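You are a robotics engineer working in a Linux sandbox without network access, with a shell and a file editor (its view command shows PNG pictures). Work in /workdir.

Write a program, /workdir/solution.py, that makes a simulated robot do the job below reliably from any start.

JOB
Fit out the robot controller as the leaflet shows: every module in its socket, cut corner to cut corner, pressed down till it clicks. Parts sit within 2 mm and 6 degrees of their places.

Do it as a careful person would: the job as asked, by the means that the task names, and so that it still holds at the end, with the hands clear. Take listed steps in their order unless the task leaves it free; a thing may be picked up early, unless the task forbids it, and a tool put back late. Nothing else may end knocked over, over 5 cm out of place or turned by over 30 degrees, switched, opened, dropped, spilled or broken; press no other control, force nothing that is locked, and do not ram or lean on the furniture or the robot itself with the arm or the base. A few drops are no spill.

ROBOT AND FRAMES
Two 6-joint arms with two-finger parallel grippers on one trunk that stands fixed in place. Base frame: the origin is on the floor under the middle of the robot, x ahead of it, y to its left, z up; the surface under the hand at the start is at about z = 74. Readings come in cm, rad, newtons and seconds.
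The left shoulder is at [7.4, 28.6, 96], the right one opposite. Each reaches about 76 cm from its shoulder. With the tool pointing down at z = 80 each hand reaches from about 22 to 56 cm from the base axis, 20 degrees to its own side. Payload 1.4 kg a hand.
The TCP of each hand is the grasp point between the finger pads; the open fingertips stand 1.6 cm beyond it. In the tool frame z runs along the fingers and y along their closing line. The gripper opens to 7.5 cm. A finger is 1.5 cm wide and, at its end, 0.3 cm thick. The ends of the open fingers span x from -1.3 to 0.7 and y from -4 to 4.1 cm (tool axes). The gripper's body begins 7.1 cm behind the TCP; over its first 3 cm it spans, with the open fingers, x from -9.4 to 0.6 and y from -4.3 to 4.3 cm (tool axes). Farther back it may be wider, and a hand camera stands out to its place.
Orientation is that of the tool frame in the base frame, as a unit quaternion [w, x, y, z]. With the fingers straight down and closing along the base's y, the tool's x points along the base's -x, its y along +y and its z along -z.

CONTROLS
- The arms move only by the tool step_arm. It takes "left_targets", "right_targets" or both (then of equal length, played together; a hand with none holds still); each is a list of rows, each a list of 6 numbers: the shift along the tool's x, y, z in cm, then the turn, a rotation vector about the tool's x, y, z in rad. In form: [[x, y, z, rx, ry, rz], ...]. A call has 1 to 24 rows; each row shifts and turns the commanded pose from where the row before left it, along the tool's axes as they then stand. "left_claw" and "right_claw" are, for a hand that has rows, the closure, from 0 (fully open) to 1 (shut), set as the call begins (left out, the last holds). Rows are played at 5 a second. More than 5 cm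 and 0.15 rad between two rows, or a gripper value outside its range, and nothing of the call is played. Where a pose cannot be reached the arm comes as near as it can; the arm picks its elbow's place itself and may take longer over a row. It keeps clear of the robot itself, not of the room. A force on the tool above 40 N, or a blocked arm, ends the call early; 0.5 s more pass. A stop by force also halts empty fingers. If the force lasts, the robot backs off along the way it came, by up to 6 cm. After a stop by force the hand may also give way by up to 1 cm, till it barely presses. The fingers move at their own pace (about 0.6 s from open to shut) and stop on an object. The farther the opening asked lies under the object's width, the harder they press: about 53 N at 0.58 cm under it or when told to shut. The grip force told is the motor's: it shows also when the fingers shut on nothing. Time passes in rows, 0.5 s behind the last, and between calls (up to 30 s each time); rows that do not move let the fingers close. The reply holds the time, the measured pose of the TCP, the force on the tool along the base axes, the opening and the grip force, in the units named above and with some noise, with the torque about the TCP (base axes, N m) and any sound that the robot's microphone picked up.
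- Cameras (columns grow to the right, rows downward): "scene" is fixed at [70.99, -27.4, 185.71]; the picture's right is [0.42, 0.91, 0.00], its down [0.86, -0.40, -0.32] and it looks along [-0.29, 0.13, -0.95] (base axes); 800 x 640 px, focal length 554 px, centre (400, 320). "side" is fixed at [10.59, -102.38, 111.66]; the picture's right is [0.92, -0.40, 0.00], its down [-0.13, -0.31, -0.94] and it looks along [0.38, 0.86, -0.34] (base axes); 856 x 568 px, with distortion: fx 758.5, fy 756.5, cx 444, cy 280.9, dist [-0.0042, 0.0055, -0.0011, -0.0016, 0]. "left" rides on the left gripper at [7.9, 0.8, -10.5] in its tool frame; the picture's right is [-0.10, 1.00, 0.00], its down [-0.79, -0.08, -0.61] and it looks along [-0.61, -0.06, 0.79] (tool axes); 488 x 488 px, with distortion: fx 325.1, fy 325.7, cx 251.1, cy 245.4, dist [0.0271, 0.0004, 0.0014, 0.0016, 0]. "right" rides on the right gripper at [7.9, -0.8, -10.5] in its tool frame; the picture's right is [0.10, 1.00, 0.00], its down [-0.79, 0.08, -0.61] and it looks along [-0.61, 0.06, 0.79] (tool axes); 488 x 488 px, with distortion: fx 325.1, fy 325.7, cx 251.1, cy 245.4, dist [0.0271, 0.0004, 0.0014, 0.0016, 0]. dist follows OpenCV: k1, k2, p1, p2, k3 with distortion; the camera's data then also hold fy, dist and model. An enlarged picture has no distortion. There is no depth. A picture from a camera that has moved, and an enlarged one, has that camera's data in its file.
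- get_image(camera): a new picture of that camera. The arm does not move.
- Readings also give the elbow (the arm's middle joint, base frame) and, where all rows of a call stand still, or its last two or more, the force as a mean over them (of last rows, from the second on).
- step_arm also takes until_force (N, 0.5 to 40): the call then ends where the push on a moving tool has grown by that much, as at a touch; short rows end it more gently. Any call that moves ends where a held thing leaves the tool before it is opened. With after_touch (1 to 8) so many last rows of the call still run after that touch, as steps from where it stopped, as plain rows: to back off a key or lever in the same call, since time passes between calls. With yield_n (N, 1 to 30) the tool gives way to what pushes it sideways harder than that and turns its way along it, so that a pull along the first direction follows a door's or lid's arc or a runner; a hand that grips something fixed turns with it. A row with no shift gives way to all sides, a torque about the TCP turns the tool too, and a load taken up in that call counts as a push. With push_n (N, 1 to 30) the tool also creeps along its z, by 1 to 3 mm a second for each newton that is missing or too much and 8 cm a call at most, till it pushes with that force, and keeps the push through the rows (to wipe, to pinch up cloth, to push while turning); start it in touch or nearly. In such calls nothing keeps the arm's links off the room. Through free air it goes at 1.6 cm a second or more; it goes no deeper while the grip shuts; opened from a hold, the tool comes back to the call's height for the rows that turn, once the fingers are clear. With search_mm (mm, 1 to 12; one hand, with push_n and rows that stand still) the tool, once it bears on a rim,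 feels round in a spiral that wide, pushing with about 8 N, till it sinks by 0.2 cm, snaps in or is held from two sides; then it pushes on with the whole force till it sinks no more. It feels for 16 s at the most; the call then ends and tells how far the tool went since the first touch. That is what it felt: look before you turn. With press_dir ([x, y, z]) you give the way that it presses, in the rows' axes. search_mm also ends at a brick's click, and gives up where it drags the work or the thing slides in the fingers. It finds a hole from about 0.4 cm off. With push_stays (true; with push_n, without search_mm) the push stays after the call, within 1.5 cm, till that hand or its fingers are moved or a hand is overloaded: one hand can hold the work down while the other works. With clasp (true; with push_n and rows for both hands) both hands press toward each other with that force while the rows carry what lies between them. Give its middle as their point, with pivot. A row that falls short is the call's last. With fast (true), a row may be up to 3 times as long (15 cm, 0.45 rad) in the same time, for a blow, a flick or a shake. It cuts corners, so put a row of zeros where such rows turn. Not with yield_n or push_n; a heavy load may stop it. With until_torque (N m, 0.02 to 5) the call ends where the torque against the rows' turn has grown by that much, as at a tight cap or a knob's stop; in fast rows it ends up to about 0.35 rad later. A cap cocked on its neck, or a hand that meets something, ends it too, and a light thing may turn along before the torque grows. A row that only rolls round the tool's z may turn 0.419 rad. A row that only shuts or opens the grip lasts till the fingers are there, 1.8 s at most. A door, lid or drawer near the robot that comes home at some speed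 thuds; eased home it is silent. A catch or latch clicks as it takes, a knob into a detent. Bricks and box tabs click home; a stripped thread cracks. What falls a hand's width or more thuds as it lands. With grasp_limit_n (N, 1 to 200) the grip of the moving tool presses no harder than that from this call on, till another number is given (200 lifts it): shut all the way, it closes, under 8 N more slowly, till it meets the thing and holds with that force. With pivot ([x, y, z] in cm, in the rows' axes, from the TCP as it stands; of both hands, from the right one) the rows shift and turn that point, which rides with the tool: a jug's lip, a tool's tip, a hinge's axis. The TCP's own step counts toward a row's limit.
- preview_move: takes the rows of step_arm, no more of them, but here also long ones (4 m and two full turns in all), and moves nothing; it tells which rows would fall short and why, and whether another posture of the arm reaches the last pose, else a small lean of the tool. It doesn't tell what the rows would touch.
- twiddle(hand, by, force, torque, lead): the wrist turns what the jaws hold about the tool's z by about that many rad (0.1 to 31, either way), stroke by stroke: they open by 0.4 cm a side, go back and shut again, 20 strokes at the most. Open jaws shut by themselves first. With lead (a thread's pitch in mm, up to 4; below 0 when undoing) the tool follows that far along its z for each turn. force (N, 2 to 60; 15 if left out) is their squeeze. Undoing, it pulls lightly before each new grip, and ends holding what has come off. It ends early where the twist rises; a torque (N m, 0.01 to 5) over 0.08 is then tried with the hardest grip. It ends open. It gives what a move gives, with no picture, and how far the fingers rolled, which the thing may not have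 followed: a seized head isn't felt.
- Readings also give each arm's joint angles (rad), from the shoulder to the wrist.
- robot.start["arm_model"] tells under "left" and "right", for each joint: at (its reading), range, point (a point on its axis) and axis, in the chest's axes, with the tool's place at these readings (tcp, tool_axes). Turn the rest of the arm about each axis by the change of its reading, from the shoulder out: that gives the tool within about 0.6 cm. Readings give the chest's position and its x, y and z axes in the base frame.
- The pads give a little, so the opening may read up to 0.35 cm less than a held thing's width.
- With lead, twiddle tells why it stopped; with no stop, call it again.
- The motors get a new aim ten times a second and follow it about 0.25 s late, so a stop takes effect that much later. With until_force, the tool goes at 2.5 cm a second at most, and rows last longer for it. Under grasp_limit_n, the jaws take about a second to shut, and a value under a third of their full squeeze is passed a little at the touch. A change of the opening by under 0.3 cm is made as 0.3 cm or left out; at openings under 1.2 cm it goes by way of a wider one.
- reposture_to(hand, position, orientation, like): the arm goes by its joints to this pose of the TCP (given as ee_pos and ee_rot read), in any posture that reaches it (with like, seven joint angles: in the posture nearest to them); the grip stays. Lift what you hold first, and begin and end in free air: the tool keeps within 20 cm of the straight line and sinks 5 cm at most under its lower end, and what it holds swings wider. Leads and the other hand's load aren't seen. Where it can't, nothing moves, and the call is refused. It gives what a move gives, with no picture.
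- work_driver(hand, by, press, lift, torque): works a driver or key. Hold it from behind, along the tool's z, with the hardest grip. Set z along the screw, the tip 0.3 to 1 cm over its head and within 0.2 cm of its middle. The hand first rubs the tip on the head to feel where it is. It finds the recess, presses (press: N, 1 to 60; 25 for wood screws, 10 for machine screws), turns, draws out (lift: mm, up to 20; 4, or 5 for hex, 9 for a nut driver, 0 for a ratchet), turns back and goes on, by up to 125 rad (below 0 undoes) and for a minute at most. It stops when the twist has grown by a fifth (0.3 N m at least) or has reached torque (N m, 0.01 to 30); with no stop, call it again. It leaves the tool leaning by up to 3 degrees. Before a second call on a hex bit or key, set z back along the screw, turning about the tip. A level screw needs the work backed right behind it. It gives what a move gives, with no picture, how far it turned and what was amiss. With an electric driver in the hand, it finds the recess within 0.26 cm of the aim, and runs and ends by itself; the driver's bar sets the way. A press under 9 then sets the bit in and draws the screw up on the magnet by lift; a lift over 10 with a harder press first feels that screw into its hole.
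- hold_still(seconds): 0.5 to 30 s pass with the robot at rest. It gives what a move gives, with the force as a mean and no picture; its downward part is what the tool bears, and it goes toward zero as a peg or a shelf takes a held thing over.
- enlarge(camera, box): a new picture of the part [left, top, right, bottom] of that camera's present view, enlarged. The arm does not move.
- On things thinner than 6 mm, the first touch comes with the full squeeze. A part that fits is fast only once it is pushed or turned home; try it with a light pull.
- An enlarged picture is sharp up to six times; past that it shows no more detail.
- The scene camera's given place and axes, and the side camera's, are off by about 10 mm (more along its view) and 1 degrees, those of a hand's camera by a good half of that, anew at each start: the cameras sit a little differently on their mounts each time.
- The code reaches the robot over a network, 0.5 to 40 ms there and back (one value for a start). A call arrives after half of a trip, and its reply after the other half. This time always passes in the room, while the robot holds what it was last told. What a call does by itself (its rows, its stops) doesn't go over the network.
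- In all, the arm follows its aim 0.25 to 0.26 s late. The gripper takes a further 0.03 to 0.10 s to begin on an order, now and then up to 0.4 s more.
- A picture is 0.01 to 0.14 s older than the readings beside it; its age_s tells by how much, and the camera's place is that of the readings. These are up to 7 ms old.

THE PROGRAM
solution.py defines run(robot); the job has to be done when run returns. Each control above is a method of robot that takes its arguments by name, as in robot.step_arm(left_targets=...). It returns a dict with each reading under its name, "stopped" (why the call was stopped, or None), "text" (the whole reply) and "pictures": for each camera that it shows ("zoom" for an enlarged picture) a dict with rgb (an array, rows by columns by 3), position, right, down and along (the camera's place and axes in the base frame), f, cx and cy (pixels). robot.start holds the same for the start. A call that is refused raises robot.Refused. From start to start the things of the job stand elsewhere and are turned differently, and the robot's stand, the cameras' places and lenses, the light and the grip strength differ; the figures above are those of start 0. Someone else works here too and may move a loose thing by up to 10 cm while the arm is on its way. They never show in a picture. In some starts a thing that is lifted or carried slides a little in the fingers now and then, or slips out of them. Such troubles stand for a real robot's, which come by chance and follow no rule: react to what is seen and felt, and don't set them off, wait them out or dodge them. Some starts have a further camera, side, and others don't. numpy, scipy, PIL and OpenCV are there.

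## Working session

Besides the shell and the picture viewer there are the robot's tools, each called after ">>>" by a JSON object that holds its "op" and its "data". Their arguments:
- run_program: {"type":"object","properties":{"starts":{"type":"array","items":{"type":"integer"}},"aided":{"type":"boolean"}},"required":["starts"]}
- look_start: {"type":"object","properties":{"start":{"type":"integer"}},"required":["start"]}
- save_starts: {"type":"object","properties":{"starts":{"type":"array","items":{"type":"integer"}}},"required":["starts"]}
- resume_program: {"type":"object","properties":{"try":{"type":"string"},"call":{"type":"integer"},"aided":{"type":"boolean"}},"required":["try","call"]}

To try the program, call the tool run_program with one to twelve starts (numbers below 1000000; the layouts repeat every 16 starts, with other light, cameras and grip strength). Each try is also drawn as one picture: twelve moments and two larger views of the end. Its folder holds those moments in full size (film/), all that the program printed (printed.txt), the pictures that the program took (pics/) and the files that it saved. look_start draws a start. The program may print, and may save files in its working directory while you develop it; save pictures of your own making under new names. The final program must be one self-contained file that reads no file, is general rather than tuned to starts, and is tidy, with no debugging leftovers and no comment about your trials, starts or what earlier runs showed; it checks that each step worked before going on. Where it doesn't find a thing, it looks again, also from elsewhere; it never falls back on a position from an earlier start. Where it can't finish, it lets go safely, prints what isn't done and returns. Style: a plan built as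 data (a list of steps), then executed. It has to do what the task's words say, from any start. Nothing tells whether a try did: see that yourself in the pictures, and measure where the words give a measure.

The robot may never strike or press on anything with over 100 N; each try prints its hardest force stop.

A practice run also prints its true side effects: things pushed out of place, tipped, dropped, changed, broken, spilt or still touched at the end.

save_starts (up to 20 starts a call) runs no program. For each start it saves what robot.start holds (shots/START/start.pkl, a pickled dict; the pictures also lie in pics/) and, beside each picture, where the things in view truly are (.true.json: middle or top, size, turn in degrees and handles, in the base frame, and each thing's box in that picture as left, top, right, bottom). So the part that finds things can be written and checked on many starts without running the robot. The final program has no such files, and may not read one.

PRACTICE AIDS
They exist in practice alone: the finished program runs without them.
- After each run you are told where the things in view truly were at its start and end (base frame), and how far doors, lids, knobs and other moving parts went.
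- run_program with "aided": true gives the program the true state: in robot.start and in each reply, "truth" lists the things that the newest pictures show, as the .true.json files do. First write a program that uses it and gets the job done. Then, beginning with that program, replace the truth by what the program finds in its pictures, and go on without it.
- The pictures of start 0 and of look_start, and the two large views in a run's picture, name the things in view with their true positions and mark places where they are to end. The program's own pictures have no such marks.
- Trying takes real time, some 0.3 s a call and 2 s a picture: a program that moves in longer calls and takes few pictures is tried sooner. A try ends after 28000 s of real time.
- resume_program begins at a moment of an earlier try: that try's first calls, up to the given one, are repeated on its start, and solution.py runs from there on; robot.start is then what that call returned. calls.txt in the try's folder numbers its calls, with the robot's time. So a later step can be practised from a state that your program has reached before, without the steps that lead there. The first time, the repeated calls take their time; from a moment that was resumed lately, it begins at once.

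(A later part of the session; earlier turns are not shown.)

```bash
cd /workdir && cat src/60_cell.py src/65_seeking.py src/67_inspecting.py
```

```text
# ---------------------------------------------------------------- what is known of the workplace

# The room that modules may take up whose places are not known.
UNSEEN = (box((18, -80, TABLE), (85, 80, TABLE + 9)), np.eye(4))
# The line of sight, in the tool's axes, that passes clear of the fingers.
SIGHT = unit(np.array([-0.36, 0, 0.93]))
# How far a module's middle may be seen off its seat: the job's 0.2 cm, less a margin for the measurement.
LEAN_LIMIT = 0.13


@dataclass(eq=False)
class Part:
    """A module that no hand holds.

    sure tells that a hand's camera has shown which way round it lies; bare is how much of it looks like the table.
    home tells that it has clicked; stance is then its pose in the seat's axes, once that has been seen.
    """
    kind: Kind
    pose: np.ndarray
    socket: str = ""
    home: bool = False
    sure: bool = True
    bare: float = 0.25
    surprises: int = 0
    stance: np.ndarray = None

    @property
    def upright(self):
        return self.stance is not None and np.linalg.norm(self.stance[:3, 3]) < LEAN_LIMIT

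    @property
    def askew(self):
        return self.stance is not None and not self.upright


def level_board(pose):
    return frame(rot(math.atan2(pose[1, 0], pose[0, 0]) * EZ), (*pose[:2, 3], TABLE + RIM_HEIGHT))


def varied(features, count):
    """The indices of some rows that are as unlike as may be, in the order of a short tour."""
    picks = [int(np.argmin(np.linalg.norm(features - np.median(features, 0), axis=1)))]
    while len(picks) < count:
        picks.append(int(np.linalg.norm(features[:, None] - features[picks], axis=2).min(1).argmax()))
    tour = picks[:1]
    while len(tour) < len(set(picks)):
        tour.append(min(set(picks) - set(tour), key=lambda i: np.abs(features[i] - features[tour[-1]]).max()))
    return tour


class Cell:
    """The robot's two hands and the things on the table.

    tried holds the sockets that a module has been brought to; tamps counts the fingertip presses at each socket.
    """

    RESTS = (((6, 52, 101), 90), ((22, 50, 108), 50), ((-4, 50, 104), 108))

    def __init__(self, robot):
        self.robot = robot
        self.hands = {name: Hand(robot, name) for name in HANDS}
        self.parts, self.board, self.leaflet, self.table = [], None, None, None
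        self.levelling, self.robot_place, self.overview, self.table_colour = np.eye(4), np.eye(4), None, None
        self.first_tints, self.tried, self.tamps = None, set(), dict.fromkeys(SOCKETS, 0)

    def fixtures(self):
        things = [(solid, self.robot_place) for solid in ROBOT_SOLIDS]
        if self.board is None:
            return things + [UNSEEN, (box((64, -80, TABLE), (95, 80, TABLE + 28)), np.eye(4))]
        return things + [(solid, self.board) for solid in BOARD_SOLIDS] + [(LEAFLET.solid, self.leaflet)]

    def things(self, *without):
        return self.fixtures() + [(part.kind.body, part.pose) for part in self.parts if part not in without]

    def relief(self, *without):
        return Relief(self.things(*without))

    def loose(self):
        return [part for part in self.parts if not part.socket]

    def empty(self):
        return [name for name in SOCKETS if self.occupant(name) is None]

    def seat(self, socket):
        return self.board @ seat_of(socket)

    def occupant(self, socket):
        return next((part for part in self.parts if part.socket == socket), None)

    def inset(self, points):
        """How far points lie within the table's edges."""
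        return -(points[..., :2] @ self.table[:, :2].T + self.table[:, 2]).max(-1)

    def under_deck(self, part):
        outline = apply(inv(self.robot_place) @ part.pose, part.kind.skin) * (1, 1, 0)
        return DECK.gap(outline + DECK.middle[2] * EZ).min() < 0.2

    def screens(self, *without):
        """What may hide a thing from a camera."""
        return [(solid, pose, 0.1) for solid, pose in self.things(*without)]

    def rest(self, hand, which=0):
        """Bring a hand out of the other's way and out of the scene camera's."""
        (x, y, z), bearing = self.RESTS[which]
        side = SIDE[hand.name]
        goal = hand.kinematics.tool(inverse(hand.name, tool_pose((x, y * side, z), bearing * side)))
        if apart(hand.tool, goal)[0] > 2:
            hand.travel(goal, Relief([UNSEEN], self.relief()), None if hand.load else WIDEST)

    def make_way_for(self, hand):
        for other in self.hands.values():
            if other is not hand:
                self.rest(other)

    def look_over(self):
        picture = self.robot.get_image(camera="scene")["pictures"]["scene"]
        self.overview = View(picture, self.levelling @ camera_pose(picture))
        self.table_colour = table_colour(self.overview)

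    def look_at(self, point, half):
        picture = self.robot.enlarge(camera="scene", box=zoom_box(self.overview, point, half))["pictures"]["zoom"]
        return View(picture, self.overview.pose)

    def spot_board(self, slack):
        """The board's pose as the scene camera sees it; None if it is not made out."""
        def screened(views, board):
            for view in views:
                view.blockers = [(part.kind.body, board @ seat_of(part.socket), 0.1)
                                 for part in self.parts if part.socket]
            return views

        known = [] if self.board is None else [self.board]
        for guess in known + board_guesses(self.overview, self.table_colour):
            turned = [guess @ frame(rot(yaw * DEG * EZ), z * EZ) for yaw in np.arange(-6, 7, 1.5) for z in (-2, 0, 2)]
            views = [self.look_at(guess[:3, 3], 21)]
            fit = find_board(screened(views, guess), turned, 60, (3, 3, 3, 0.03, 0.03, 0.1))
            if fit.support > 0.35:
                views += [self.look_at(apply(fit.pose, x * EX), 11) for x in (-9, 9)]
                fit = fit_edges(screened(views, fit.pose), BOARD, fit.pose, slack, (6, 4, 3, 2, 2),
                                level_board(fit.pose) if known else None)
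                if fit.support > 0.45:
                    return fit.pose
        return None

    def find_fixtures(self):
        """Find the board, level the scene camera on it, and find the leaflet and the table's edges."""
        seen = self.spot_board((3, 3, 3, 0.05, 0.05, 0.1))
        if seen is not None:
            board = level_board(seen)
            self.levelling = board @ inv(seen) @ self.levelling
            self.overview.pose = board @ inv(seen) @ self.overview.pose
            self.leaflet = find_leaflet(self.overview, self.table_colour, board)
            if self.leaflet is not None:
                self.board, self.table = board, find_table(self.overview, self.table_colour)
                self.first_tints = tints(self.overview, self.table_colour)

    def check_board(self):
        """Follow the board if it has been moved."""
        seen = self.spot_board((3, 3, 0.05, 0.002, 0.002, 0.1))
        if seen is not None and max(np.divide(apart(level_board(seen), self.board), (0.4, 0.8))) > 1:
            self.board = level_board(seen)
            for part in self.parts:
                part.pose = self.seat(part.socket) if part.socket else part.pose

    def missing(self):
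        wanted = [kind for kind, _, _ in SOCKETS.values()]
        for kind in [part.kind for part in self.parts] + [hand.load[0] for hand in self.hands.values() if hand.load]:
            wanted.remove(kind)
        return wanted

    def unexplained(self, view, table, colour, parts):
        """How well each pixel fits a module of a colour, leaving out the fixtures and some parts."""
        spots = view.on_level(np.stack(np.meshgrid(*map(np.arange, view.size)), -1), TABLE)
        in_reach = np.hypot(spots[..., 0] - SHOULDER["left"][0], np.abs(spots[..., 1]) - SHOULDER["left"][1]) < 84
        mask = ((self.inset(spots) > 0) & in_reach).astype(np.uint8)
        if view is self.overview:
            (tint, light), (first_tint, first_light) = tints(view, table), self.first_tints
            changed = (np.abs(tint - first_tint) > 0.2) | (np.abs(light - first_light) > 0.25)
            off_board = np.ones_like(mask)
            for solid in BOARD_SOLIDS:
                blot(off_board, view, solid, self.board, 0.4)
            mask &= off_board | changed
        for solid, pose in self.fixtures() + [(part.kind.body, part.pose) for part in parts]:
            if solid not in BOARD_SOLIDS:
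                blot(mask, view, solid, pose, 0.4)
        return likeness(view, table, colour) * mask

    def search(self):
        """Look in the scene camera's view for the missing modules that rest on the table."""
        view, table = self.overview, self.table_colour
        pixels = view.f / (view.pose[2, 3] - TABLE)
        for colour in dict.fromkeys(kind.colour for kind in self.missing()):
            wanted = [kind for kind in self.missing() if kind.colour == colour]
            fitting, finds, chosen = self.unexplained(view, table, colour, self.parts), [], []
            for _ in range(len(wanted) + 8):
                patch = peak(fitting, pixels, max(kind.size[1] for kind in wanted))
                if patch is None:
                    break
                point = view.on_level(patch, TABLE + 2)
                near = self.look_at(point, 7.5)
                near.blockers += self.screens()
                options = {kind: recognise(near, table, kind, point, 3)[0] for kind in dict.fromkeys(wanted)}
                kind, (score, pose) = max(options.items(), key=lambda option: option[1][0])
                cv2.circle(fitting, np.int32(patch), int(1.5 * pixels), 0, -1)
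                if score > 0.5 and all(apart(pose, other)[0] > 1.3 for _, other in finds):
                    finds.append((options, pose))
                    blot(fitting, view, kind.body, pose, 0.5)
                    scores = np.array([[options[kind][0] for kind in wanted] for options, _ in finds])
                    chosen = [(wanted[k], *finds[i][0][wanted[k]]) for i, k in zip(*linear_sum_assignment(-scores))]
                    if sum(score > 0.65 for _, score, _ in chosen) == len(wanted):
                        break
            self.parts += [Part(kind, pose, sure=False, bare=self.bareness(kind, pose)) for kind, score, pose in chosen
                           if score > 0.5]

    def survey(self):
        """With the arms out of the way, find the board, the leaflet and the modules."""
        for which in range(len(self.RESTS)):
            for hand in self.hands.values():
                self.rest(hand, which)
            self.look_over()
            if self.board is None:
                self.find_fixtures()
            if self.board is not None:
                self.search()
                if not self.missing():
                    break
        if self.board is None:
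            raise Trouble("the board and its leaflet are not found")

    def bareness(self, kind, pose):
        """The share of a module's place that has the table's colour in the scene camera's view."""
        inner = self.overview.project(apply(pose, 0.6 * kind.skin))[:, None]
        return self.overview.colours(inner, likeness(self.overview, self.table_colour, "table")).mean()

    def glance(self):
        """Strike off the parts in whose place bare table has come to show."""
        self.look_over()
        self.parts = [part for part in self.parts
                      if part.socket or self.bareness(part.kind, part.pose) < part.bare + 0.35]

    def outlooks(self, hand, targets, distances, relief, tilts=(-10, 5, 20, 32)):
        """Tool poses, in reach and in the open, from which the hand's camera looks down at one of some targets."""
        poses, leans, rolls = [], (-25, 0, 25), (-80, -40, 0, 40, 80)
        for target, tilt, lean, roll, far in itertools.product(targets, tilts, leans, rolls, distances):
            out = target - SHOULDER[hand.name]
            turn = tool_pose(None, math.atan2(out[1], out[0]) / DEG, tilt, lean, roll)
            sight = turn[:3, :3] @ SIGHT
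            if sight[2] < -0.6:
                poses.append(shift(target - far * sight - turn[:3, :3] @ hand.mount[:3, 3]) @ turn)
        poses = np.array(poses)
        joints = hand.kinematics.joints(poses)
        return poses[(hand.kinematics.strain(joints, 2 * DEG) + hand.dislike(poses) < 1)
                     & (relief.room(Relief.LINKS, apply(poses, hand.outline(WIDEST))) > 0)
                     & (relief.arm_room(hand.name, joints) > 1) & (poses[:, 1, 3] * SIDE[hand.name] > -15)]

    def visit(self, hand, poses, relief):
        """Bring the hand to rest at one pose after another; gives a turn at each that it gets to."""
        self.make_way_for(hand)
        for pose in poses:
            try:
                hand.travel(shift(1.5 * EZ) @ pose, relief, WIDEST)
                hand.slide(-1.5 * EZ)
            except Trouble:
                continue
            hand.play([hand.aim])
            yield

    def sight_seat(self, hand, socket):
        """Where a module's seat is, as the hand's camera sees the board from here; None if it is not made out."""
        view = hand.picture()
        if hand.load:
            view.blockers.append((hand.load[0].body, hand.tool @ hand.load[1], 0.15))
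        view.blockers += self.screens()[len(self.fixtures()):]
        fit = find_board([view], [self.board], 14, slack_in(seat_of(socket), np.eye(4), [0.25] * 3 + [0.008] * 3))
        if fit.support < 0.45:
            return None
        seat = inv(hand.tool) @ fit.pose @ seat_of(socket)
        hand.learn(self.board, fit)
        return hand.tool @ seat

    def calibrate(self, hand):
        """Learn where the hand's camera sits, and what the arm's readings mean, from views of the board."""
        relief, shots = self.relief(), []
        poses = self.outlooks(hand, apply(self.board, np.array([(x, -2, 0) for x in (-9, 0, 9)])), (23, 31), relief)
        for _ in self.visit(hand, poses[varied(hand.kinematics.joints(poses) * (2, 1, 1, 1, 1, 0.4), 10)], relief):
            view = hand.picture()
            view.pose, view.blockers = hand.told_mount, []
            shots.append((hand.read, view))
        fingers = find_fingers([view for _, view in shots[:4]], hand.opening)
        if fingers.support < 0.5:
            raise Trouble(f"the {hand.name} camera does not show the fingers as expected")
        hand.mount, now = inv(fingers.pose) @ hand.told_mount, hand.read
        for _ in range(2):
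            failed = []
            for hand.read, view in shots:
                hand.pose_view(view).blockers += self.screens()[len(self.fixtures()):]
                swing = (2 if hand.kinematics.sightings else 4) * DEG
                guesses = [hand.tool @ frame(rot(np.multiply(turn, swing)), z * EZ) @ inv(hand.tool) @ self.board
                           for turn in itertools.product((-1, 0, 1), repeat=3) for z in (-1.5, 0, 1.5)]
                fit = find_board([view], guesses, 70, (2, 2, 2, 0.1, 0.1, 0.1))
                if fit.support > 0.55:
                    hand.learn(self.board, fit)
                else:
                    failed.append((hand.read, view))
            shots = failed
        hand.read = now
        if len(hand.kinematics.sightings) < 5:
            raise Trouble(f"the {hand.name} camera does not make out the board")
        self.rest(hand)
        offsets = [tool[:3, 3] - forward(each.name, joints)[:3, 3]
                   for each in self.hands.values() for joints, tool, _ in each.kinematics.sightings]
        self.robot_place = shift(np.mean(offsets, 0) * (1, 1, 0))

# ---------------------------------------------------------------- finding a module that has been moved or has fallen

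LOOKOUTS = ((52, 10), (52, -10), (33, 0), (38, 35), (38, -35), (62, 38), (62, -38), (68, 0))


class Seeker:
    """Looks for modules wherever and however they may lie, and makes sure of each find with a hand's camera."""

    def __init__(self, cell):
        self.cell, self.given_up = cell, []

    def seek(self):
        cell = self.cell
        for socket in cell.empty():
            if socket in cell.tried and SOCKETS[socket][0] in cell.missing():
                self.look_in(socket)
        if cell.missing() not in ([], self.given_up):
            for tries, vantage in enumerate(self.vantages()):
                self.comb(*vantage, least=max(0.6, 0.78 - 0.08 * tries))
                if not cell.missing():
                    break
        self.given_up = cell.missing()

    def look_in(self, socket):
        """Take note of a module that stands in a socket without having clicked."""
        kind = SOCKETS[socket][0]
        fit = self.examine(kind, [self.cell.seat(socket)])
        part = self.part_at(kind, fit.pose)
        if fit.support > 0.6 and part.socket == socket:
            self.cell.parts.append(part)

    def vantages(self):
        """Views of the table, each with the table's colour and a means to get a closer view of a place."""
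        cell = self.cell
        for which in (0, 2):
            for hand in cell.hands.values():
                cell.rest(hand, which)
            cell.look_over()
            cell.check_board()
            yield cell.overview, cell.table_colour, cell.look_at
        relief = Relief([UNSEEN], cell.relief())
        for x, y in LOOKOUTS:
            hand = cell.hands["left" if y > 0 else "right"]
            poses = cell.outlooks(hand, [np.array([x, y, TABLE + 2])], (33,), relief)
            for _ in cell.visit(hand, sorted(poses, key=lambda pose: pose[2, :3] @ SIGHT)[:1], relief):
                view = hand.picture()
                yield view, table_colour(view), hand.close_up

    def comb(self, view, table, closer, least):
        """Examine the places in a view that look most like a missing module; a find needs the least support."""
        leads = [lead for kind in dict.fromkeys(self.cell.missing()) for lead in self.leads(view, table, closer, kind)]
        for _, kind, guesses in sorted(leads, key=lambda lead: -lead[0])[:len(self.cell.missing()) + 2]:
            if kind in self.cell.missing() and any(map(self.vacant, guesses)):
                fit = self.examine(kind, guesses)
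                if fit.support > least and self.vacant(fit.pose):
                    self.cell.parts.append(self.part_at(kind, fit.pose))

    def leads(self, view, table, closer, kind):
        """For each patch of a module's colour: a score, the module's kind and the poses that it may have there."""
        cell, relief = self.cell, self.cell.relief()
        fitting = cell.unexplained(view, table, kind.colour,
                                   [part for part in cell.parts if kind.colour in ("plain", part.kind.colour)])
        pixels = view.f / np.linalg.norm(view.on_level(view.size / 2, TABLE) - view.pose[:3, 3])
        for _ in range(5):
            patch = peak(fitting, pixels, kind.size[1])
            if patch is None:
                return
            cv2.circle(fitting, np.int32(patch), int(max(2.0, 0.8 * kind.body.radius) * pixels), 0, -1)
            below = TABLE - relief.room(Relief.WIDE, view.on_level(patch[None], TABLE + 3)) + 1.2
            point = view.on_level(patch, (TABLE + below) / 2 + 2)
            near = closer(point, kind.body.radius + 3.5)
            found = recognise(near, table, kind, point, 3)[:3] + recognise_tumbled(near, table, kind, point, 3)
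            found = [(score, pose) for score, pose in found if score > 0.4]
            if found:
                best = max(score for score, _ in found)
                heights = np.arange(0, below - TABLE + 1.6, 1.0)
                yield best, kind, [onto_table(near, kind, pose, over) for _, pose in found for over in heights]
                if best > 0.8 and self.cell.missing().count(kind) == 1:
                    return

    def vacant(self, pose):
        return all(part.kind.body.gap(apply(inv(part.pose), pose[:3, 3])) > 0.3 for part in self.cell.parts)

    def examine(self, kind, guesses):
        """Look at a place from several sides; gives the best fit of a module there."""
        cell, places = self.cell, np.array(guesses)[:, :3, 3]
        point, screens = np.median(places, 0), cell.screens()
        relief = Relief([(kind.body, guesses[0])], cell.relief())
        options, distances = [], (21 + kind.body.radius, 30 + kind.body.radius)
        for hand in cell.hands.values():
            poses = cell.outlooks(hand, [point], distances, relief, (-40, -25, -10, 5, 20, 32))
            clear = [not any(solid.hides(*apply(inv(pose), np.array([eye, point + EZ]))) for solid, pose, _ in screens)
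                     for eye in (poses @ hand.mount)[:, :3, 3]]
            options.append((hand, poses[clear] if any(clear) else poses))
        hand, poses = max(options, key=lambda option: len(option[1]))
        if not len(poses):
            return Fit(guesses[0])
        half, views = kind.body.radius + 1.5 + np.percentile(np.linalg.norm(places - point, axis=1), 80), []
        for _ in cell.visit(hand, poses[varied(poses[:, :3, :3] @ SIGHT, 4)], Relief([UNSEEN], relief)):
            views.append(hand.close_up(point, half))
            views[-1].blockers += [screen for screen in screens if screen[0] is not BOARD_SOLIDS[1]]
        return identify(views, kind, guesses)

    def part_at(self, kind, pose):
        for socket in self.cell.empty():
            off = six_of(inv(self.cell.seat(socket)) @ pose)
            if SOCKETS[socket][0] is kind and np.all(np.abs(off) < (0.35, 0.35, 0.85, 0.08, 0.08, 0.08)):
                return Part(kind, self.cell.seat(socket), socket)
        bare = max(0.1, self.cell.bareness(kind, pose))
        return Part(kind, settled(kind, pose) if rests_flat(kind, pose) else pose, bare=bare)

    def confirm(self, part):
        """Make sure which way round a part lies."""
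        self.cell.parts.remove(part)
        fit = self.examine(part.kind, [part.pose])
        self.cell.parts.append(self.part_at(part.kind, fit.pose if fit.support > 0.5 else part.pose))

# ---------------------------------------------------------------- seeing how a module sits in its socket


def find_seated(view, kind, seat):
    """The best fit of a module that stands in its socket, where it may lean."""
    foot, slack = seat @ shift(-kind.size[2] / 2 * EZ), (0.03, 0.03, 0.03, 0.02, 0.02, 0.01)
    guesses = [seat @ kind.leaning(lean) for lean in grid((-0.03, 0, 0.03), np.linspace(-0.07, 0.07, 5), [0])]
    return max((fit_edges([view], kind, guess, slack_in(foot, guess, slack), (12, 8, 6, 4, 3, 2)) for guess in guesses),
               key=lambda fit: fit.support)


class Inspector:
    """Measures the stance of a module that has clicked, against the board in the same hand camera's view."""

    def __init__(self, cell):
        self.cell = cell

    def inspect(self, part):
        """Take note of the part's stance. A part that several views fail to show in its socket is struck off."""
        sightings = []
        for hand in self.viewers(part):
            seat = self.cell.sight_seat(hand, part.socket)
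            if seat is not None:
                view = hand.close_up(apply(seat, part.kind.size[2] / 4 * EZ), part.kind.body.radius + 0.5)
                view.blockers += self.cell.screens(part)
                fit = find_seated(view, part.kind, seat)
                sightings.append((fit.support, six_of(inv(seat) @ fit.pose)[3:] * (1, 1, 0)))
                if fit.support > 0.8:
                    break
        support, lean = max(sightings, key=lambda sighting: sighting[0], default=(0.0, None))
        if support > 0.45:
            part.stance = part.kind.leaning(lean)
        elif len(sightings) > 1:
            self.cell.parts.remove(part)
            raise Trouble(f"the {part.kind.name} is not seen in {part.socket}")

    def shows(self, hand, tool, part):
        """Whether a hand's camera, with the tool at a pose, has a near and steep view of the part's top."""
        view, kind = hand.pose_view(hand.lens, tool), part.kind
        view.blockers += self.cell.screens(part)
        top = apply(part.pose, kind.skin[kind.skin[:, 2] > kind.size[2] / 2 - BEVEL])
        sight = top.mean(0) - view.pose[:3, 3]
        return np.linalg.norm(sight) < 28 and unit(sight)[2] < -0.8 and view.open_to(top).mean() > 0.85

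    def viewers(self, part):
        """Gives a hand each time that one is at rest with a good view of the part: where it is, then elsewhere."""
        cell, relief, options = self.cell, self.cell.relief(), []
        for hand in cell.hands.values():
            if self.shows(hand, hand.tool, part):
                hand.play([hand.aim])
                yield hand
        for hand in cell.hands.values():
            poses = cell.outlooks(hand, [apply(part.pose, part.kind.size[2] / 2 * EZ)], (24,), relief)
            options.append((hand, [pose for pose in poses if self.shows(hand, pose, part)]))
        hand, poses = max(options, key=lambda option: len(option[1]))
        if poses:
            poses = np.array(poses)
            for _ in cell.visit(hand, poses[varied(poses[:, :3, :3] @ SIGHT, 4)], relief):
                yield hand
```

```bash
cd /workdir && cat src/55_hand.py src/20_arms.py
```

```text
# ---------------------------------------------------------------- driving one arm


class Trouble(Exception):
    """A step did not go as planned."""


class Deadlock(Trouble):
    """As things are seen to lie, no action leads on."""


class Hand:
    """One arm with its gripper and camera.

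    aim is the commanded pose and read the pose that the motors report; tool is where the fingers truly are.
    trail is how far each joint last stayed behind its aim in free air. clicked is set when a click is heard.
    shunned lists the poses of the tool in which something went wrong.
    """

    def __init__(self, robot, name):
        self.robot, self.name, self.kinematics = robot, name, Kinematics(name)
        self.take(robot.start)
        self.aim = self.read
        self.lens = View(robot.start["pictures"][name])
        self.told_mount = self.mount = inv(self.read) @ self.lens.pose
        self.load, self.trail, self.clicked, self.shunned = None, np.zeros(6), False, []

    def take(self, reply):
        w, x, y, z = reply[self.name + "_ee_rot"]
        self.read = frame(Rotation.from_quat((x, y, z, w)).as_matrix(), reply[self.name + "_ee_pos"])
        self.opening = reply[self.name + "_opening"]

    @property
    def joints(self):
        return inverse(self.name, self.read)

    @property
    def tool(self):
        return self.kinematics.tool(self.joints)

    def reading_at(self, pose):
        return forward(self.name, self.kinematics.joints(pose, STRAIGHTEST))

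    def failure(self, text, pose=None):
        """Shun a pose, or the present one; gives the trouble to raise."""
        self.shunned.append(self.tool if pose is None else pose)
        return Trouble(text)

    def dislike(self, tools):
        """A cost for poses of the tool that are like a shunned one."""
        cost = np.zeros(tools.shape[:-2])
        for pose in self.shunned:
            near = np.linalg.norm((tools[..., :3, 3] - pose[:3, 3]) * (1, 1, 0.25), axis=-1) < 3
            cost += 2.0 * (near & (np.sum(tools[..., :3, :3] * pose[:3, :3], (-1, -2)) > 2.92))
        return cost

    def play(self, aims, gape=None):
        """Command a row for each of up to 24 poses; tells why the arm stopped short, if it did."""
        order = {self.name + "_targets": [six_of(inv(a) @ b).tolist() for a, b in zip([self.aim] + list(aims), aims)]}
        if gape is not None:
            order[self.name + "_claw"] = 1 - min(gape, WIDEST) / WIDEST
        try:
            reply = self.robot.step_arm(**order)
        except self.robot.Refused as refusal:
            raise Trouble(f"a move of the {self.name} arm is refused: {refusal}") from refusal
        self.take(reply)
        lines = reply["text"].splitlines()
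        self.clicked |= any(line.startswith("heard") and ("snap" in line or "click" in line) for line in lines)
        stop = reply["stopped"] or next((line for line in lines if "out of reach" in line), None)
        self.aim = self.read if stop else aims[-1]
        return stop

    def follow(self, aims, paces, gape=None):
        """Go through closely spaced poses, at so many cm a row, with a gentle start and end."""
        aims = [self.aim] + list(aims)
        lengths = [max(far / pace, turn / (2.0 * pace), 1e-6)
                   for (far, turn), pace in zip(map(apart, aims, aims[1:]), np.broadcast_to(paces, len(aims) - 1))]
        passed = np.concatenate([[0], np.cumsum(lengths)])
        calls = math.ceil(passed[-1] / 20)
        for call in range(calls):
            length = passed[-1] / calls
            speeds = np.array([0.5] + [1.0] * math.ceil(length - 1.3) + [0.55, 0.25] if length > 1 else [1.0])
            places = np.interp((call + np.cumsum(speeds) / speeds.sum()) * length, passed, np.arange(len(aims)))
            before = np.minimum(places.astype(int), len(aims) - 2)
            stop = self.play([between(aims[i], aims[i + 1], place - i) for i, place in zip(before, places)], gape)
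            if stop and "left the tool" in stop:
                raise Trouble(f"a module has slipped out of the {self.name} hand")
            if stop:
                raise self.failure(f"the {self.name} arm was stopped on its way", aims[-1])

    def grip(self, gape):
        self.play([self.aim] * 2, gape)

    def outline(self, gape):
        points = [finger_points(gape), body_points(gape)]
        return np.vstack(points + ([apply(self.load[1], self.load[0].skin)] if self.load else []))

    def travel(self, goal, relief, gape=None):
        """Go to a pose by a way that clears everything."""
        aimed = inverse(self.name, self.aim)
        start = self.kinematics.tool(aimed - self.bearing(aimed))
        found = find_way(self.kinematics, relief, start, goal, self.outline(max(self.opening, gape or 0)))
        if found is None:
            raise self.failure(f"the {self.name} arm finds no free way", goal)
        way, in_open = found
        aims = self.kinematics.allowed(way + self.bearing(way))
        aims[:, 2] = np.maximum(aims[:, 2], FOREARM_RISE + 5 * DEG)
        self.follow(forward(self.name, aims), np.where(in_open, 3.8, 2.0), gape)
        self.arrive(way[-1])

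    def arrive(self, joints):
        """Make sure that the arm has come near these readings, in free air."""
        wanted, aim = forward(self.name, joints), self.aim
        for mend in (lambda: self.play([self.aim] * 2), lambda: self.aim_anew(aim), lambda: self.play([self.aim] * 4)):
            far, turn = apart(self.read, wanted)
            if (far < 0.8 and turn < 2) or far > 6 or turn > 15:
                break
            mend()
        far, turn = apart(self.read, wanted)
        if far > 1.5 or turn > 3.5:
            self.aim_anew(self.read)
            raise self.failure(f"the {self.name} arm does not get to its place", self.kinematics.tool(joints))

    def aim_anew(self, pose):
        """Command a near pose outright, since after a stop the aim is known only roughly."""
        x, y, z, w = Rotation.from_matrix(pose[:3, :3]).as_quat().tolist()
        try:
            self.take(self.robot.reposture_to(hand=self.name, position=pose[:3, 3].tolist(), orientation=[w, x, y, z],
                                              like=np.insert(inverse(self.name, pose), 2, 0).tolist()))
        except self.robot.Refused:
            return
        self.aim = pose

    def slide(self, vector, pace=1.0, gape=None):
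        """Shift the tool truly by a vector, keeping what the aim is ahead of the reading."""
        tool = self.kinematics.tool(inverse(self.name, self.aim))
        parts = np.linspace(0, 1, int(np.linalg.norm(vector)) + 2)[1:, None]
        self.follow(self.reading_at(shift(parts * vector) @ tool), pace, gape)

    def lag(self):
        """How far the tool stays above its aim."""
        return self.read[2, 3] - self.aim[2, 3]

    def sink(self, goal, within=1.0, point=(0, 0, TIP), step=0.35):
        """Go down to a pose in short steps, steering a point of the tool by the readings to within so many cm.

        Where the tool bears on something, it eases off and ends early. Gives how far it stays above the pose.
        """
        wanted, point, stalls = self.reading_at(goal), np.array([*point, 1]), 0
        free = self.lag()
        for _ in range(40):
            miss = ((wanted - self.read) @ point)[:3]
            across, level = np.linalg.norm(miss[:2]), miss[2] > -0.1
            steady = across < within * (1 + 0.2 * stalls) and apart(wanted, self.read)[1] < 0.8 + 0.2 * stalls
            borne = self.lag() > free + 1.4 or np.linalg.norm((self.aim - self.read)[:2, 3]) > 2
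            if borne:
                self.follow([forward(self.name, self.joints + self.bearing(self.joints))], 1.0)
            if borne or (level and steady):
                break
            stalls += level
            down = np.clip(miss[2], -step if across < 0.3 else -step / 3, 0)
            mend = between(self.read, shift(-miss[2] * EZ) @ wanted, 0.9 if across > 0.2 else 0.7) @ inv(self.read)
            self.follow([shift(down * EZ) @ mend @ self.aim], 1.0)
            free = min(free, self.lag())
        self.trail = inverse(self.name, self.aim) - self.joints
        return -miss[2]

    def touch_down(self, most, step=0.3):
        """Go on down till the tool bears on something, and ease off; tells whether it met anything."""
        free = self.lag()
        for _ in range(math.ceil(most / step)):
            self.slide(-step * EZ)
            free = min(free, self.lag())
            if self.lag() > free + 0.55:
                self.slide((self.lag() - free - 0.15) * EZ)
                return True
        return False

    def straining(self, joints, point, force):
        """The aim's lead in each of the soft joints with which a point of the tool pushes with a force."""
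        links = link_frames(self.name, joints)
        axes, origins = joint_screws(self.name, links)
        lead = np.cross(axes, ((links[-1] @ (*point, 1))[..., None, :3] - origins) / 100) @ force / JOINT_STIFFNESS
        return lead * min(1.0, 0.56 / max(np.abs(lead).max(), 1e-9))

    def bearing(self, joints):
        """The lead that bears the load's weight."""
        return self.straining(joints, self.load[1][:3, 3], self.load[0].weight * EZ) if self.load else 0.0

    def softness(self, pose, point):
        """How far (cm) the aim has to lead for each newton of a downward push."""
        joints = self.kinematics.joints(pose, STRAIGHTEST)
        lead = self.straining(joints, point, -EZ)
        return max(apart(forward(self.name, joints), forward(self.name, joints + lead))[0], 34 * np.abs(lead).max())

    def push(self, point, stages):
        """In one call go through stages: poses of the tool, each with the force with which a point of it pushes."""
        goals = [inverse(self.name, self.aim)]
        for pose, force in stages:
            joints = self.kinematics.joints(pose, STRAIGHTEST)
            goal = joints + self.trail + self.straining(joints, point, force)
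            goal[2] = max(goal[2], FOREARM_RISE + 5 * DEG)
            goals.append(np.clip(goal, JOINT_LOW + DEG, JOINT_HIGH - DEG))
        ends = forward(self.name, np.array(goals))
        lengths = np.array([max(far, turn / 1.7, 0.01) for far, turn in map(apart, ends, ends[1:])])
        choices = np.ceil(lengths / np.arange(1.5, 4.7, 0.1)[:, None])
        counts = next((counts for counts in choices if counts.sum() < 24), None)
        if counts is None:
            raise self.failure(f"the {self.name} arm cannot push so far")
        way = [np.linspace(a, b, int(count) + 1)[1:] for a, b, count in zip(goals, goals[1:], counts)]
        return self.play(list(forward(self.name, np.vstack(way + goals[-1:]))))

    def picture(self, box=None):
        """A view from the hand's camera, posed as well as the arm is known."""
        if box is None:
            picture = self.robot.get_image(camera=self.name)["pictures"][self.name]
        else:
            picture = self.robot.enlarge(camera=self.name, box=box)["pictures"]["zoom"]
        self.read = camera_pose(picture) @ inv(self.told_mount)
        return self.pose_view(View(picture))

    def close_up(self, point, half):
        return self.picture(zoom_box(self.pose_view(self.lens), point, half))

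    def pose_view(self, view, tool=None):
        tool = self.tool if tool is None else tool
        view.pose, view.blockers = tool @ self.mount, gripper_blockers(tool, self.opening)
        return view

    def learn(self, board, fit):
        """The board, which stands at board, was seen at fit.pose: correct the arm's model."""
        carry = adjoint(inv(self.tool) @ fit.pose)
        self.kinematics.learn(self.joints, board @ inv(fit.pose) @ self.tool, carry @ fit.spread @ carry.T)


def tool_pose(place, bearing=0.0, tilt=0.0, lean=0.0, roll=0.0):
    """The tool tilted outward along a bearing, then leant and rolled; degrees."""
    turn = rot(bearing * DEG * EZ) @ rot(-tilt * DEG * EY) @ rot(lean * DEG * EX) @ rot(roll * DEG * EZ)
    return frame(turn @ DOWN, place)

# ---------------------------------------------------------------- the arms

HANDS = ("left", "right")
SIDE = {"left": 1, "right": -1}
SHOULDER = {hand: np.array([6.0, 30.0 * side, 96.0]) for hand, side in SIDE.items()}
JOINT_LOW = np.array([-2.58309, -1.53589, 0.03491, -1.53589, 0.03491, -2.05949])
JOINT_HIGH = np.array([3.01942, 2.05949, 3.05433, 1.53589, 3.10669, 2.05949])
JOINT_STIFFNESS = np.array([80.0, 80, 80, 10, 10, 10])
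UPPER_ARM, FOREARM, FOREARM_RISE = 26.4, math.hypot(24.5, 6.0), math.atan2(6.0, 24.5)
DOWN = np.diag([-1.0, 1.0, -1.0])
LINK_SHIFTS = ((2, 0, 0), (0, 0, UPPER_ARM), (24.5, 0, 6), (0, 0, -7.4), (0, 0, 0))
JOINT_AXES = (2, 1, 1, 1, 0, 2)
JOINT_ZERO = np.array([0, 0, 1, 1, 1, 0]) * math.pi / 2
FLANGE_TO_TCP = frame(DOWN, (-4.4, 0, -16.63))
STRAIGHTEST = 14 * DEG


def spin(axis, angle):
    """Turns about a coordinate axis, for an array of angles."""
    angle = np.asarray(angle, float)
    turn, (i, j) = np.zeros(angle.shape + (3, 3)), ((axis + 1) % 3, (axis + 2) % 3)
    turn[..., axis, axis] = 1
    turn[..., i, i] = turn[..., j, j] = np.cos(angle)
    turn[..., j, i], turn[..., i, j] = np.sin(angle), -np.sin(angle)
    return turn


def joint_signs(hand):
    return np.array([-SIDE[hand], 1, 1, 1, SIDE[hand], SIDE[hand]])


def link_frames(hand, joints):
    """The frames of the six links and of the tool."""
    angles = (np.asarray(joints) - JOINT_ZERO) * joint_signs(hand)
    frames = [frame(spin(2, angles[..., 0]), SHOULDER[hand])]
    for index, offset in enumerate(LINK_SHIFTS, 1):
        frames.append(frames[-1] @ frame(spin(JOINT_AXES[index], angles[..., index]), offset))
    return frames + [frames[-1] @ FLANGE_TO_TCP]


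def forward(hand, joints):
    return link_frames(hand, joints)[-1]


def inverse(hand, pose, straightest=0.0):
    """Joint angles for tool poses. Out of reach, the elbow keeps a bend of straightest."""
    axes, side = pose[..., :3, :3], SIDE[hand]
    wrist = pose[..., :3, 3] - 4.4 * axes[..., 0] - 16.63 * axes[..., 2] - SHOULDER[hand]
    bearing = np.arctan2(wrist[..., 1], wrist[..., 0])
    c, s = np.cos(bearing)[..., None], np.sin(bearing)[..., None]
    out, across, up = (axes[..., 0, :] * c + axes[..., 1, :] * s, axes[..., 1, :] * c - axes[..., 0, :] * s,
                       axes[..., 2, :])
    tilt = np.arctan2(out[..., 2], -up[..., 2])
    far = np.hypot(wrist[..., 0], wrist[..., 1]) - 2 - 7.4 * np.sin(tilt)
    high = wrist[..., 2] + 7.4 * np.cos(tilt)
    span = np.hypot(far, high)
    bend = np.arccos(np.clip((span ** 2 - UPPER_ARM ** 2 - FOREARM ** 2) / (2 * UPPER_ARM * FOREARM), -1, 1))
    bend = np.maximum(bend, straightest)
    lift = np.arctan2(far, high) - np.arctan2(FOREARM * np.sin(bend), UPPER_ARM + FOREARM * np.cos(bend))
    ahead = out * np.cos(tilt)[..., None] + up * np.sin(tilt)[..., None]
    return np.stack([-side * bearing, lift, bend + FOREARM_RISE, math.pi - tilt - lift - bend - FOREARM_RISE,
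                     math.pi / 2 + side * np.arcsin(np.clip(across[..., 2], -1, 1)),
                     side * np.arctan2(-ahead[..., 1], -ahead[..., 0])], -1)


def joint_screws(hand, frames):
    """Each joint's axis and a point on it."""
    axes = [frames[j][..., :3, JOINT_AXES[j]] * sign for j, sign in enumerate(joint_signs(hand))]
    return np.stack(axes, -2), np.stack([link[..., :3, 3] for link in frames[:6]], -2)


def weight_torques(hand, joints):
    """Roughly what the links' weight does to each joint (N m)."""
    frames = link_frames(hand, joints)
    axes, points = joint_screws(hand, frames)
    masses = ((1, 1.2, (0, 0, 13)), (2, 1.0, (12, 0, 5)), (3, 0.45, (5, 0, -5)), (4, 0.4, (0, 0, 0)),
              (5, 0.7, (0, 0, -6)))
    total = 0
    for link, mass, middle in masses:
        lever = (frames[link] @ (*middle, 1))[..., None, :3] - points
        total = total + np.sum(np.cross(lever, -0.0981 * mass * EZ) * axes, -1) * (np.arange(6) <= link)
    return total


class Kinematics:
    """Where the tool truly is at given joint readings, learnt from what the hand's camera sees.

    The errors are a shifted base, a shifted tool, an offset in each joint and a sag under the arm's weight.
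    """

    SLACK = np.array([2, 2, 1, 0.006, 0.006, 0.03] + [0.3] * 3 + [0.02] * 3 + [0.06] * 6 + [0.004] * 3 + [0.02] * 3)
    FLOOR = np.diag(np.array([0.07] * 3 + [0.003] * 3) ** 2)

    def __init__(self, hand):
        self.hand, self.errors, self.sightings = hand, np.zeros(24), []

    def parts(self, errors):
        base = shift(SHOULDER[self.hand]) @ motion(errors[:6]) @ shift(-SHOULDER[self.hand])
        return base, motion(errors[6:12]), errors[12:18], errors[18:]

    def tool(self, joints, errors=None, torques=None):
        base, tip, offsets, sag = self.parts(self.errors if errors is None else errors)
        torques = weight_torques(self.hand, joints) if torques is None else torques
        return base @ forward(self.hand, joints + offsets + sag * torques) @ tip

    def joints(self, pose, straightest=-1.0, rough=False):
        """The readings at which the tool truly has this pose."""
        base, tip, offsets, sag = self.parts(self.errors)
        ideal = inv(base) @ pose @ inv(tip)
        slip = offsets + sag * weight_torques(self.hand, np.array([0, 0.9, 1.0, 0.8, 1.57, 0]))
        true = inverse(self.hand, ideal, max(0.0, straightest + slip[2]))
        if not rough:
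            slip = offsets + sag * weight_torques(self.hand, true - slip)
        return true - slip

    def ends(self, joints):
        """The least and the greatest readings that the joints allow.

        The wrist keeps some room for the aim's lead under a load, and its end nears as the elbow straightens.
        """
        offsets, unknown, wrist = self.errors[12:18], 0 if self.sightings else 5 * DEG, np.eye(6)[3]
        straight = np.clip((50 * DEG + FOREARM_RISE - joints[..., 2:3]) / (30 * DEG), 0, 1)
        return (JOINT_LOW - np.minimum(offsets, 0) + unknown,
                JOINT_HIGH - np.maximum(offsets, wrist * 2.5 * DEG) - unknown - straight * wrist * 5 * DEG)

    def allowed(self, joints):
        low, high = self.ends(joints)
        return np.clip(joints, low + DEG, high - DEG)

    def strain(self, joints, margin=0.0):
        """A cost for a posture that is near the arm's limits, infinite beyond them."""
        bend, lean = joints[..., 2] - FOREARM_RISE, np.abs(joints[..., 4] - math.pi / 2)
        low, high = self.ends(joints)
        spare = np.minimum(joints - low, high - joints).min(-1)
        cost = np.clip(2 - bend / (18 * DEG), 0, 2) + np.clip(1 - spare / (10 * DEG), 0, 1) + 0.3 * lean
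        usable = (bend > STRAIGHTEST + 3 * DEG + margin) & (spare > 3 * DEG + margin) & (lean < 66 * DEG - margin)
        return np.where(usable & (bend < 135 * DEG) & (np.abs(joints[..., 0]) < 110 * DEG), cost, np.inf)

    def learn(self, joints, tool, spread):
        """Take in one sighting of the tool's pose, with its covariance in the tool's axes."""
        self.sightings.append((joints, tool, np.linalg.inv(np.linalg.cholesky(spread + self.FLOOR))))
        joints, tools, scales = map(np.array, zip(*self.sightings))
        torques = weight_torques(self.hand, joints)

        def misses(errors):
            off = inv(self.tool(joints, errors, torques)) @ tools
            return (scales @ np.hstack([off[:, :3, 3], rotvec(off[:, :3, :3])])[..., None])[..., 0]

        for turn in range(4):
            miss = misses(self.errors)
            slope = np.stack([(misses(self.errors + step) - miss).ravel() for step in np.eye(24) * 1e-5], 1) / 1e-5
            trust = 1 / (1 + np.sum(miss ** 2, 1) / 30) if turn or len(miss) > 8 else np.ones(len(miss))
            weighted = slope.T * np.repeat(trust, 6)
            self.errors = self.errors - np.linalg.solve(weighted @ slope + np.diag(self.SLACK ** -2),
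                                                        weighted @ miss.ravel() + self.errors / self.SLACK ** 2)
```

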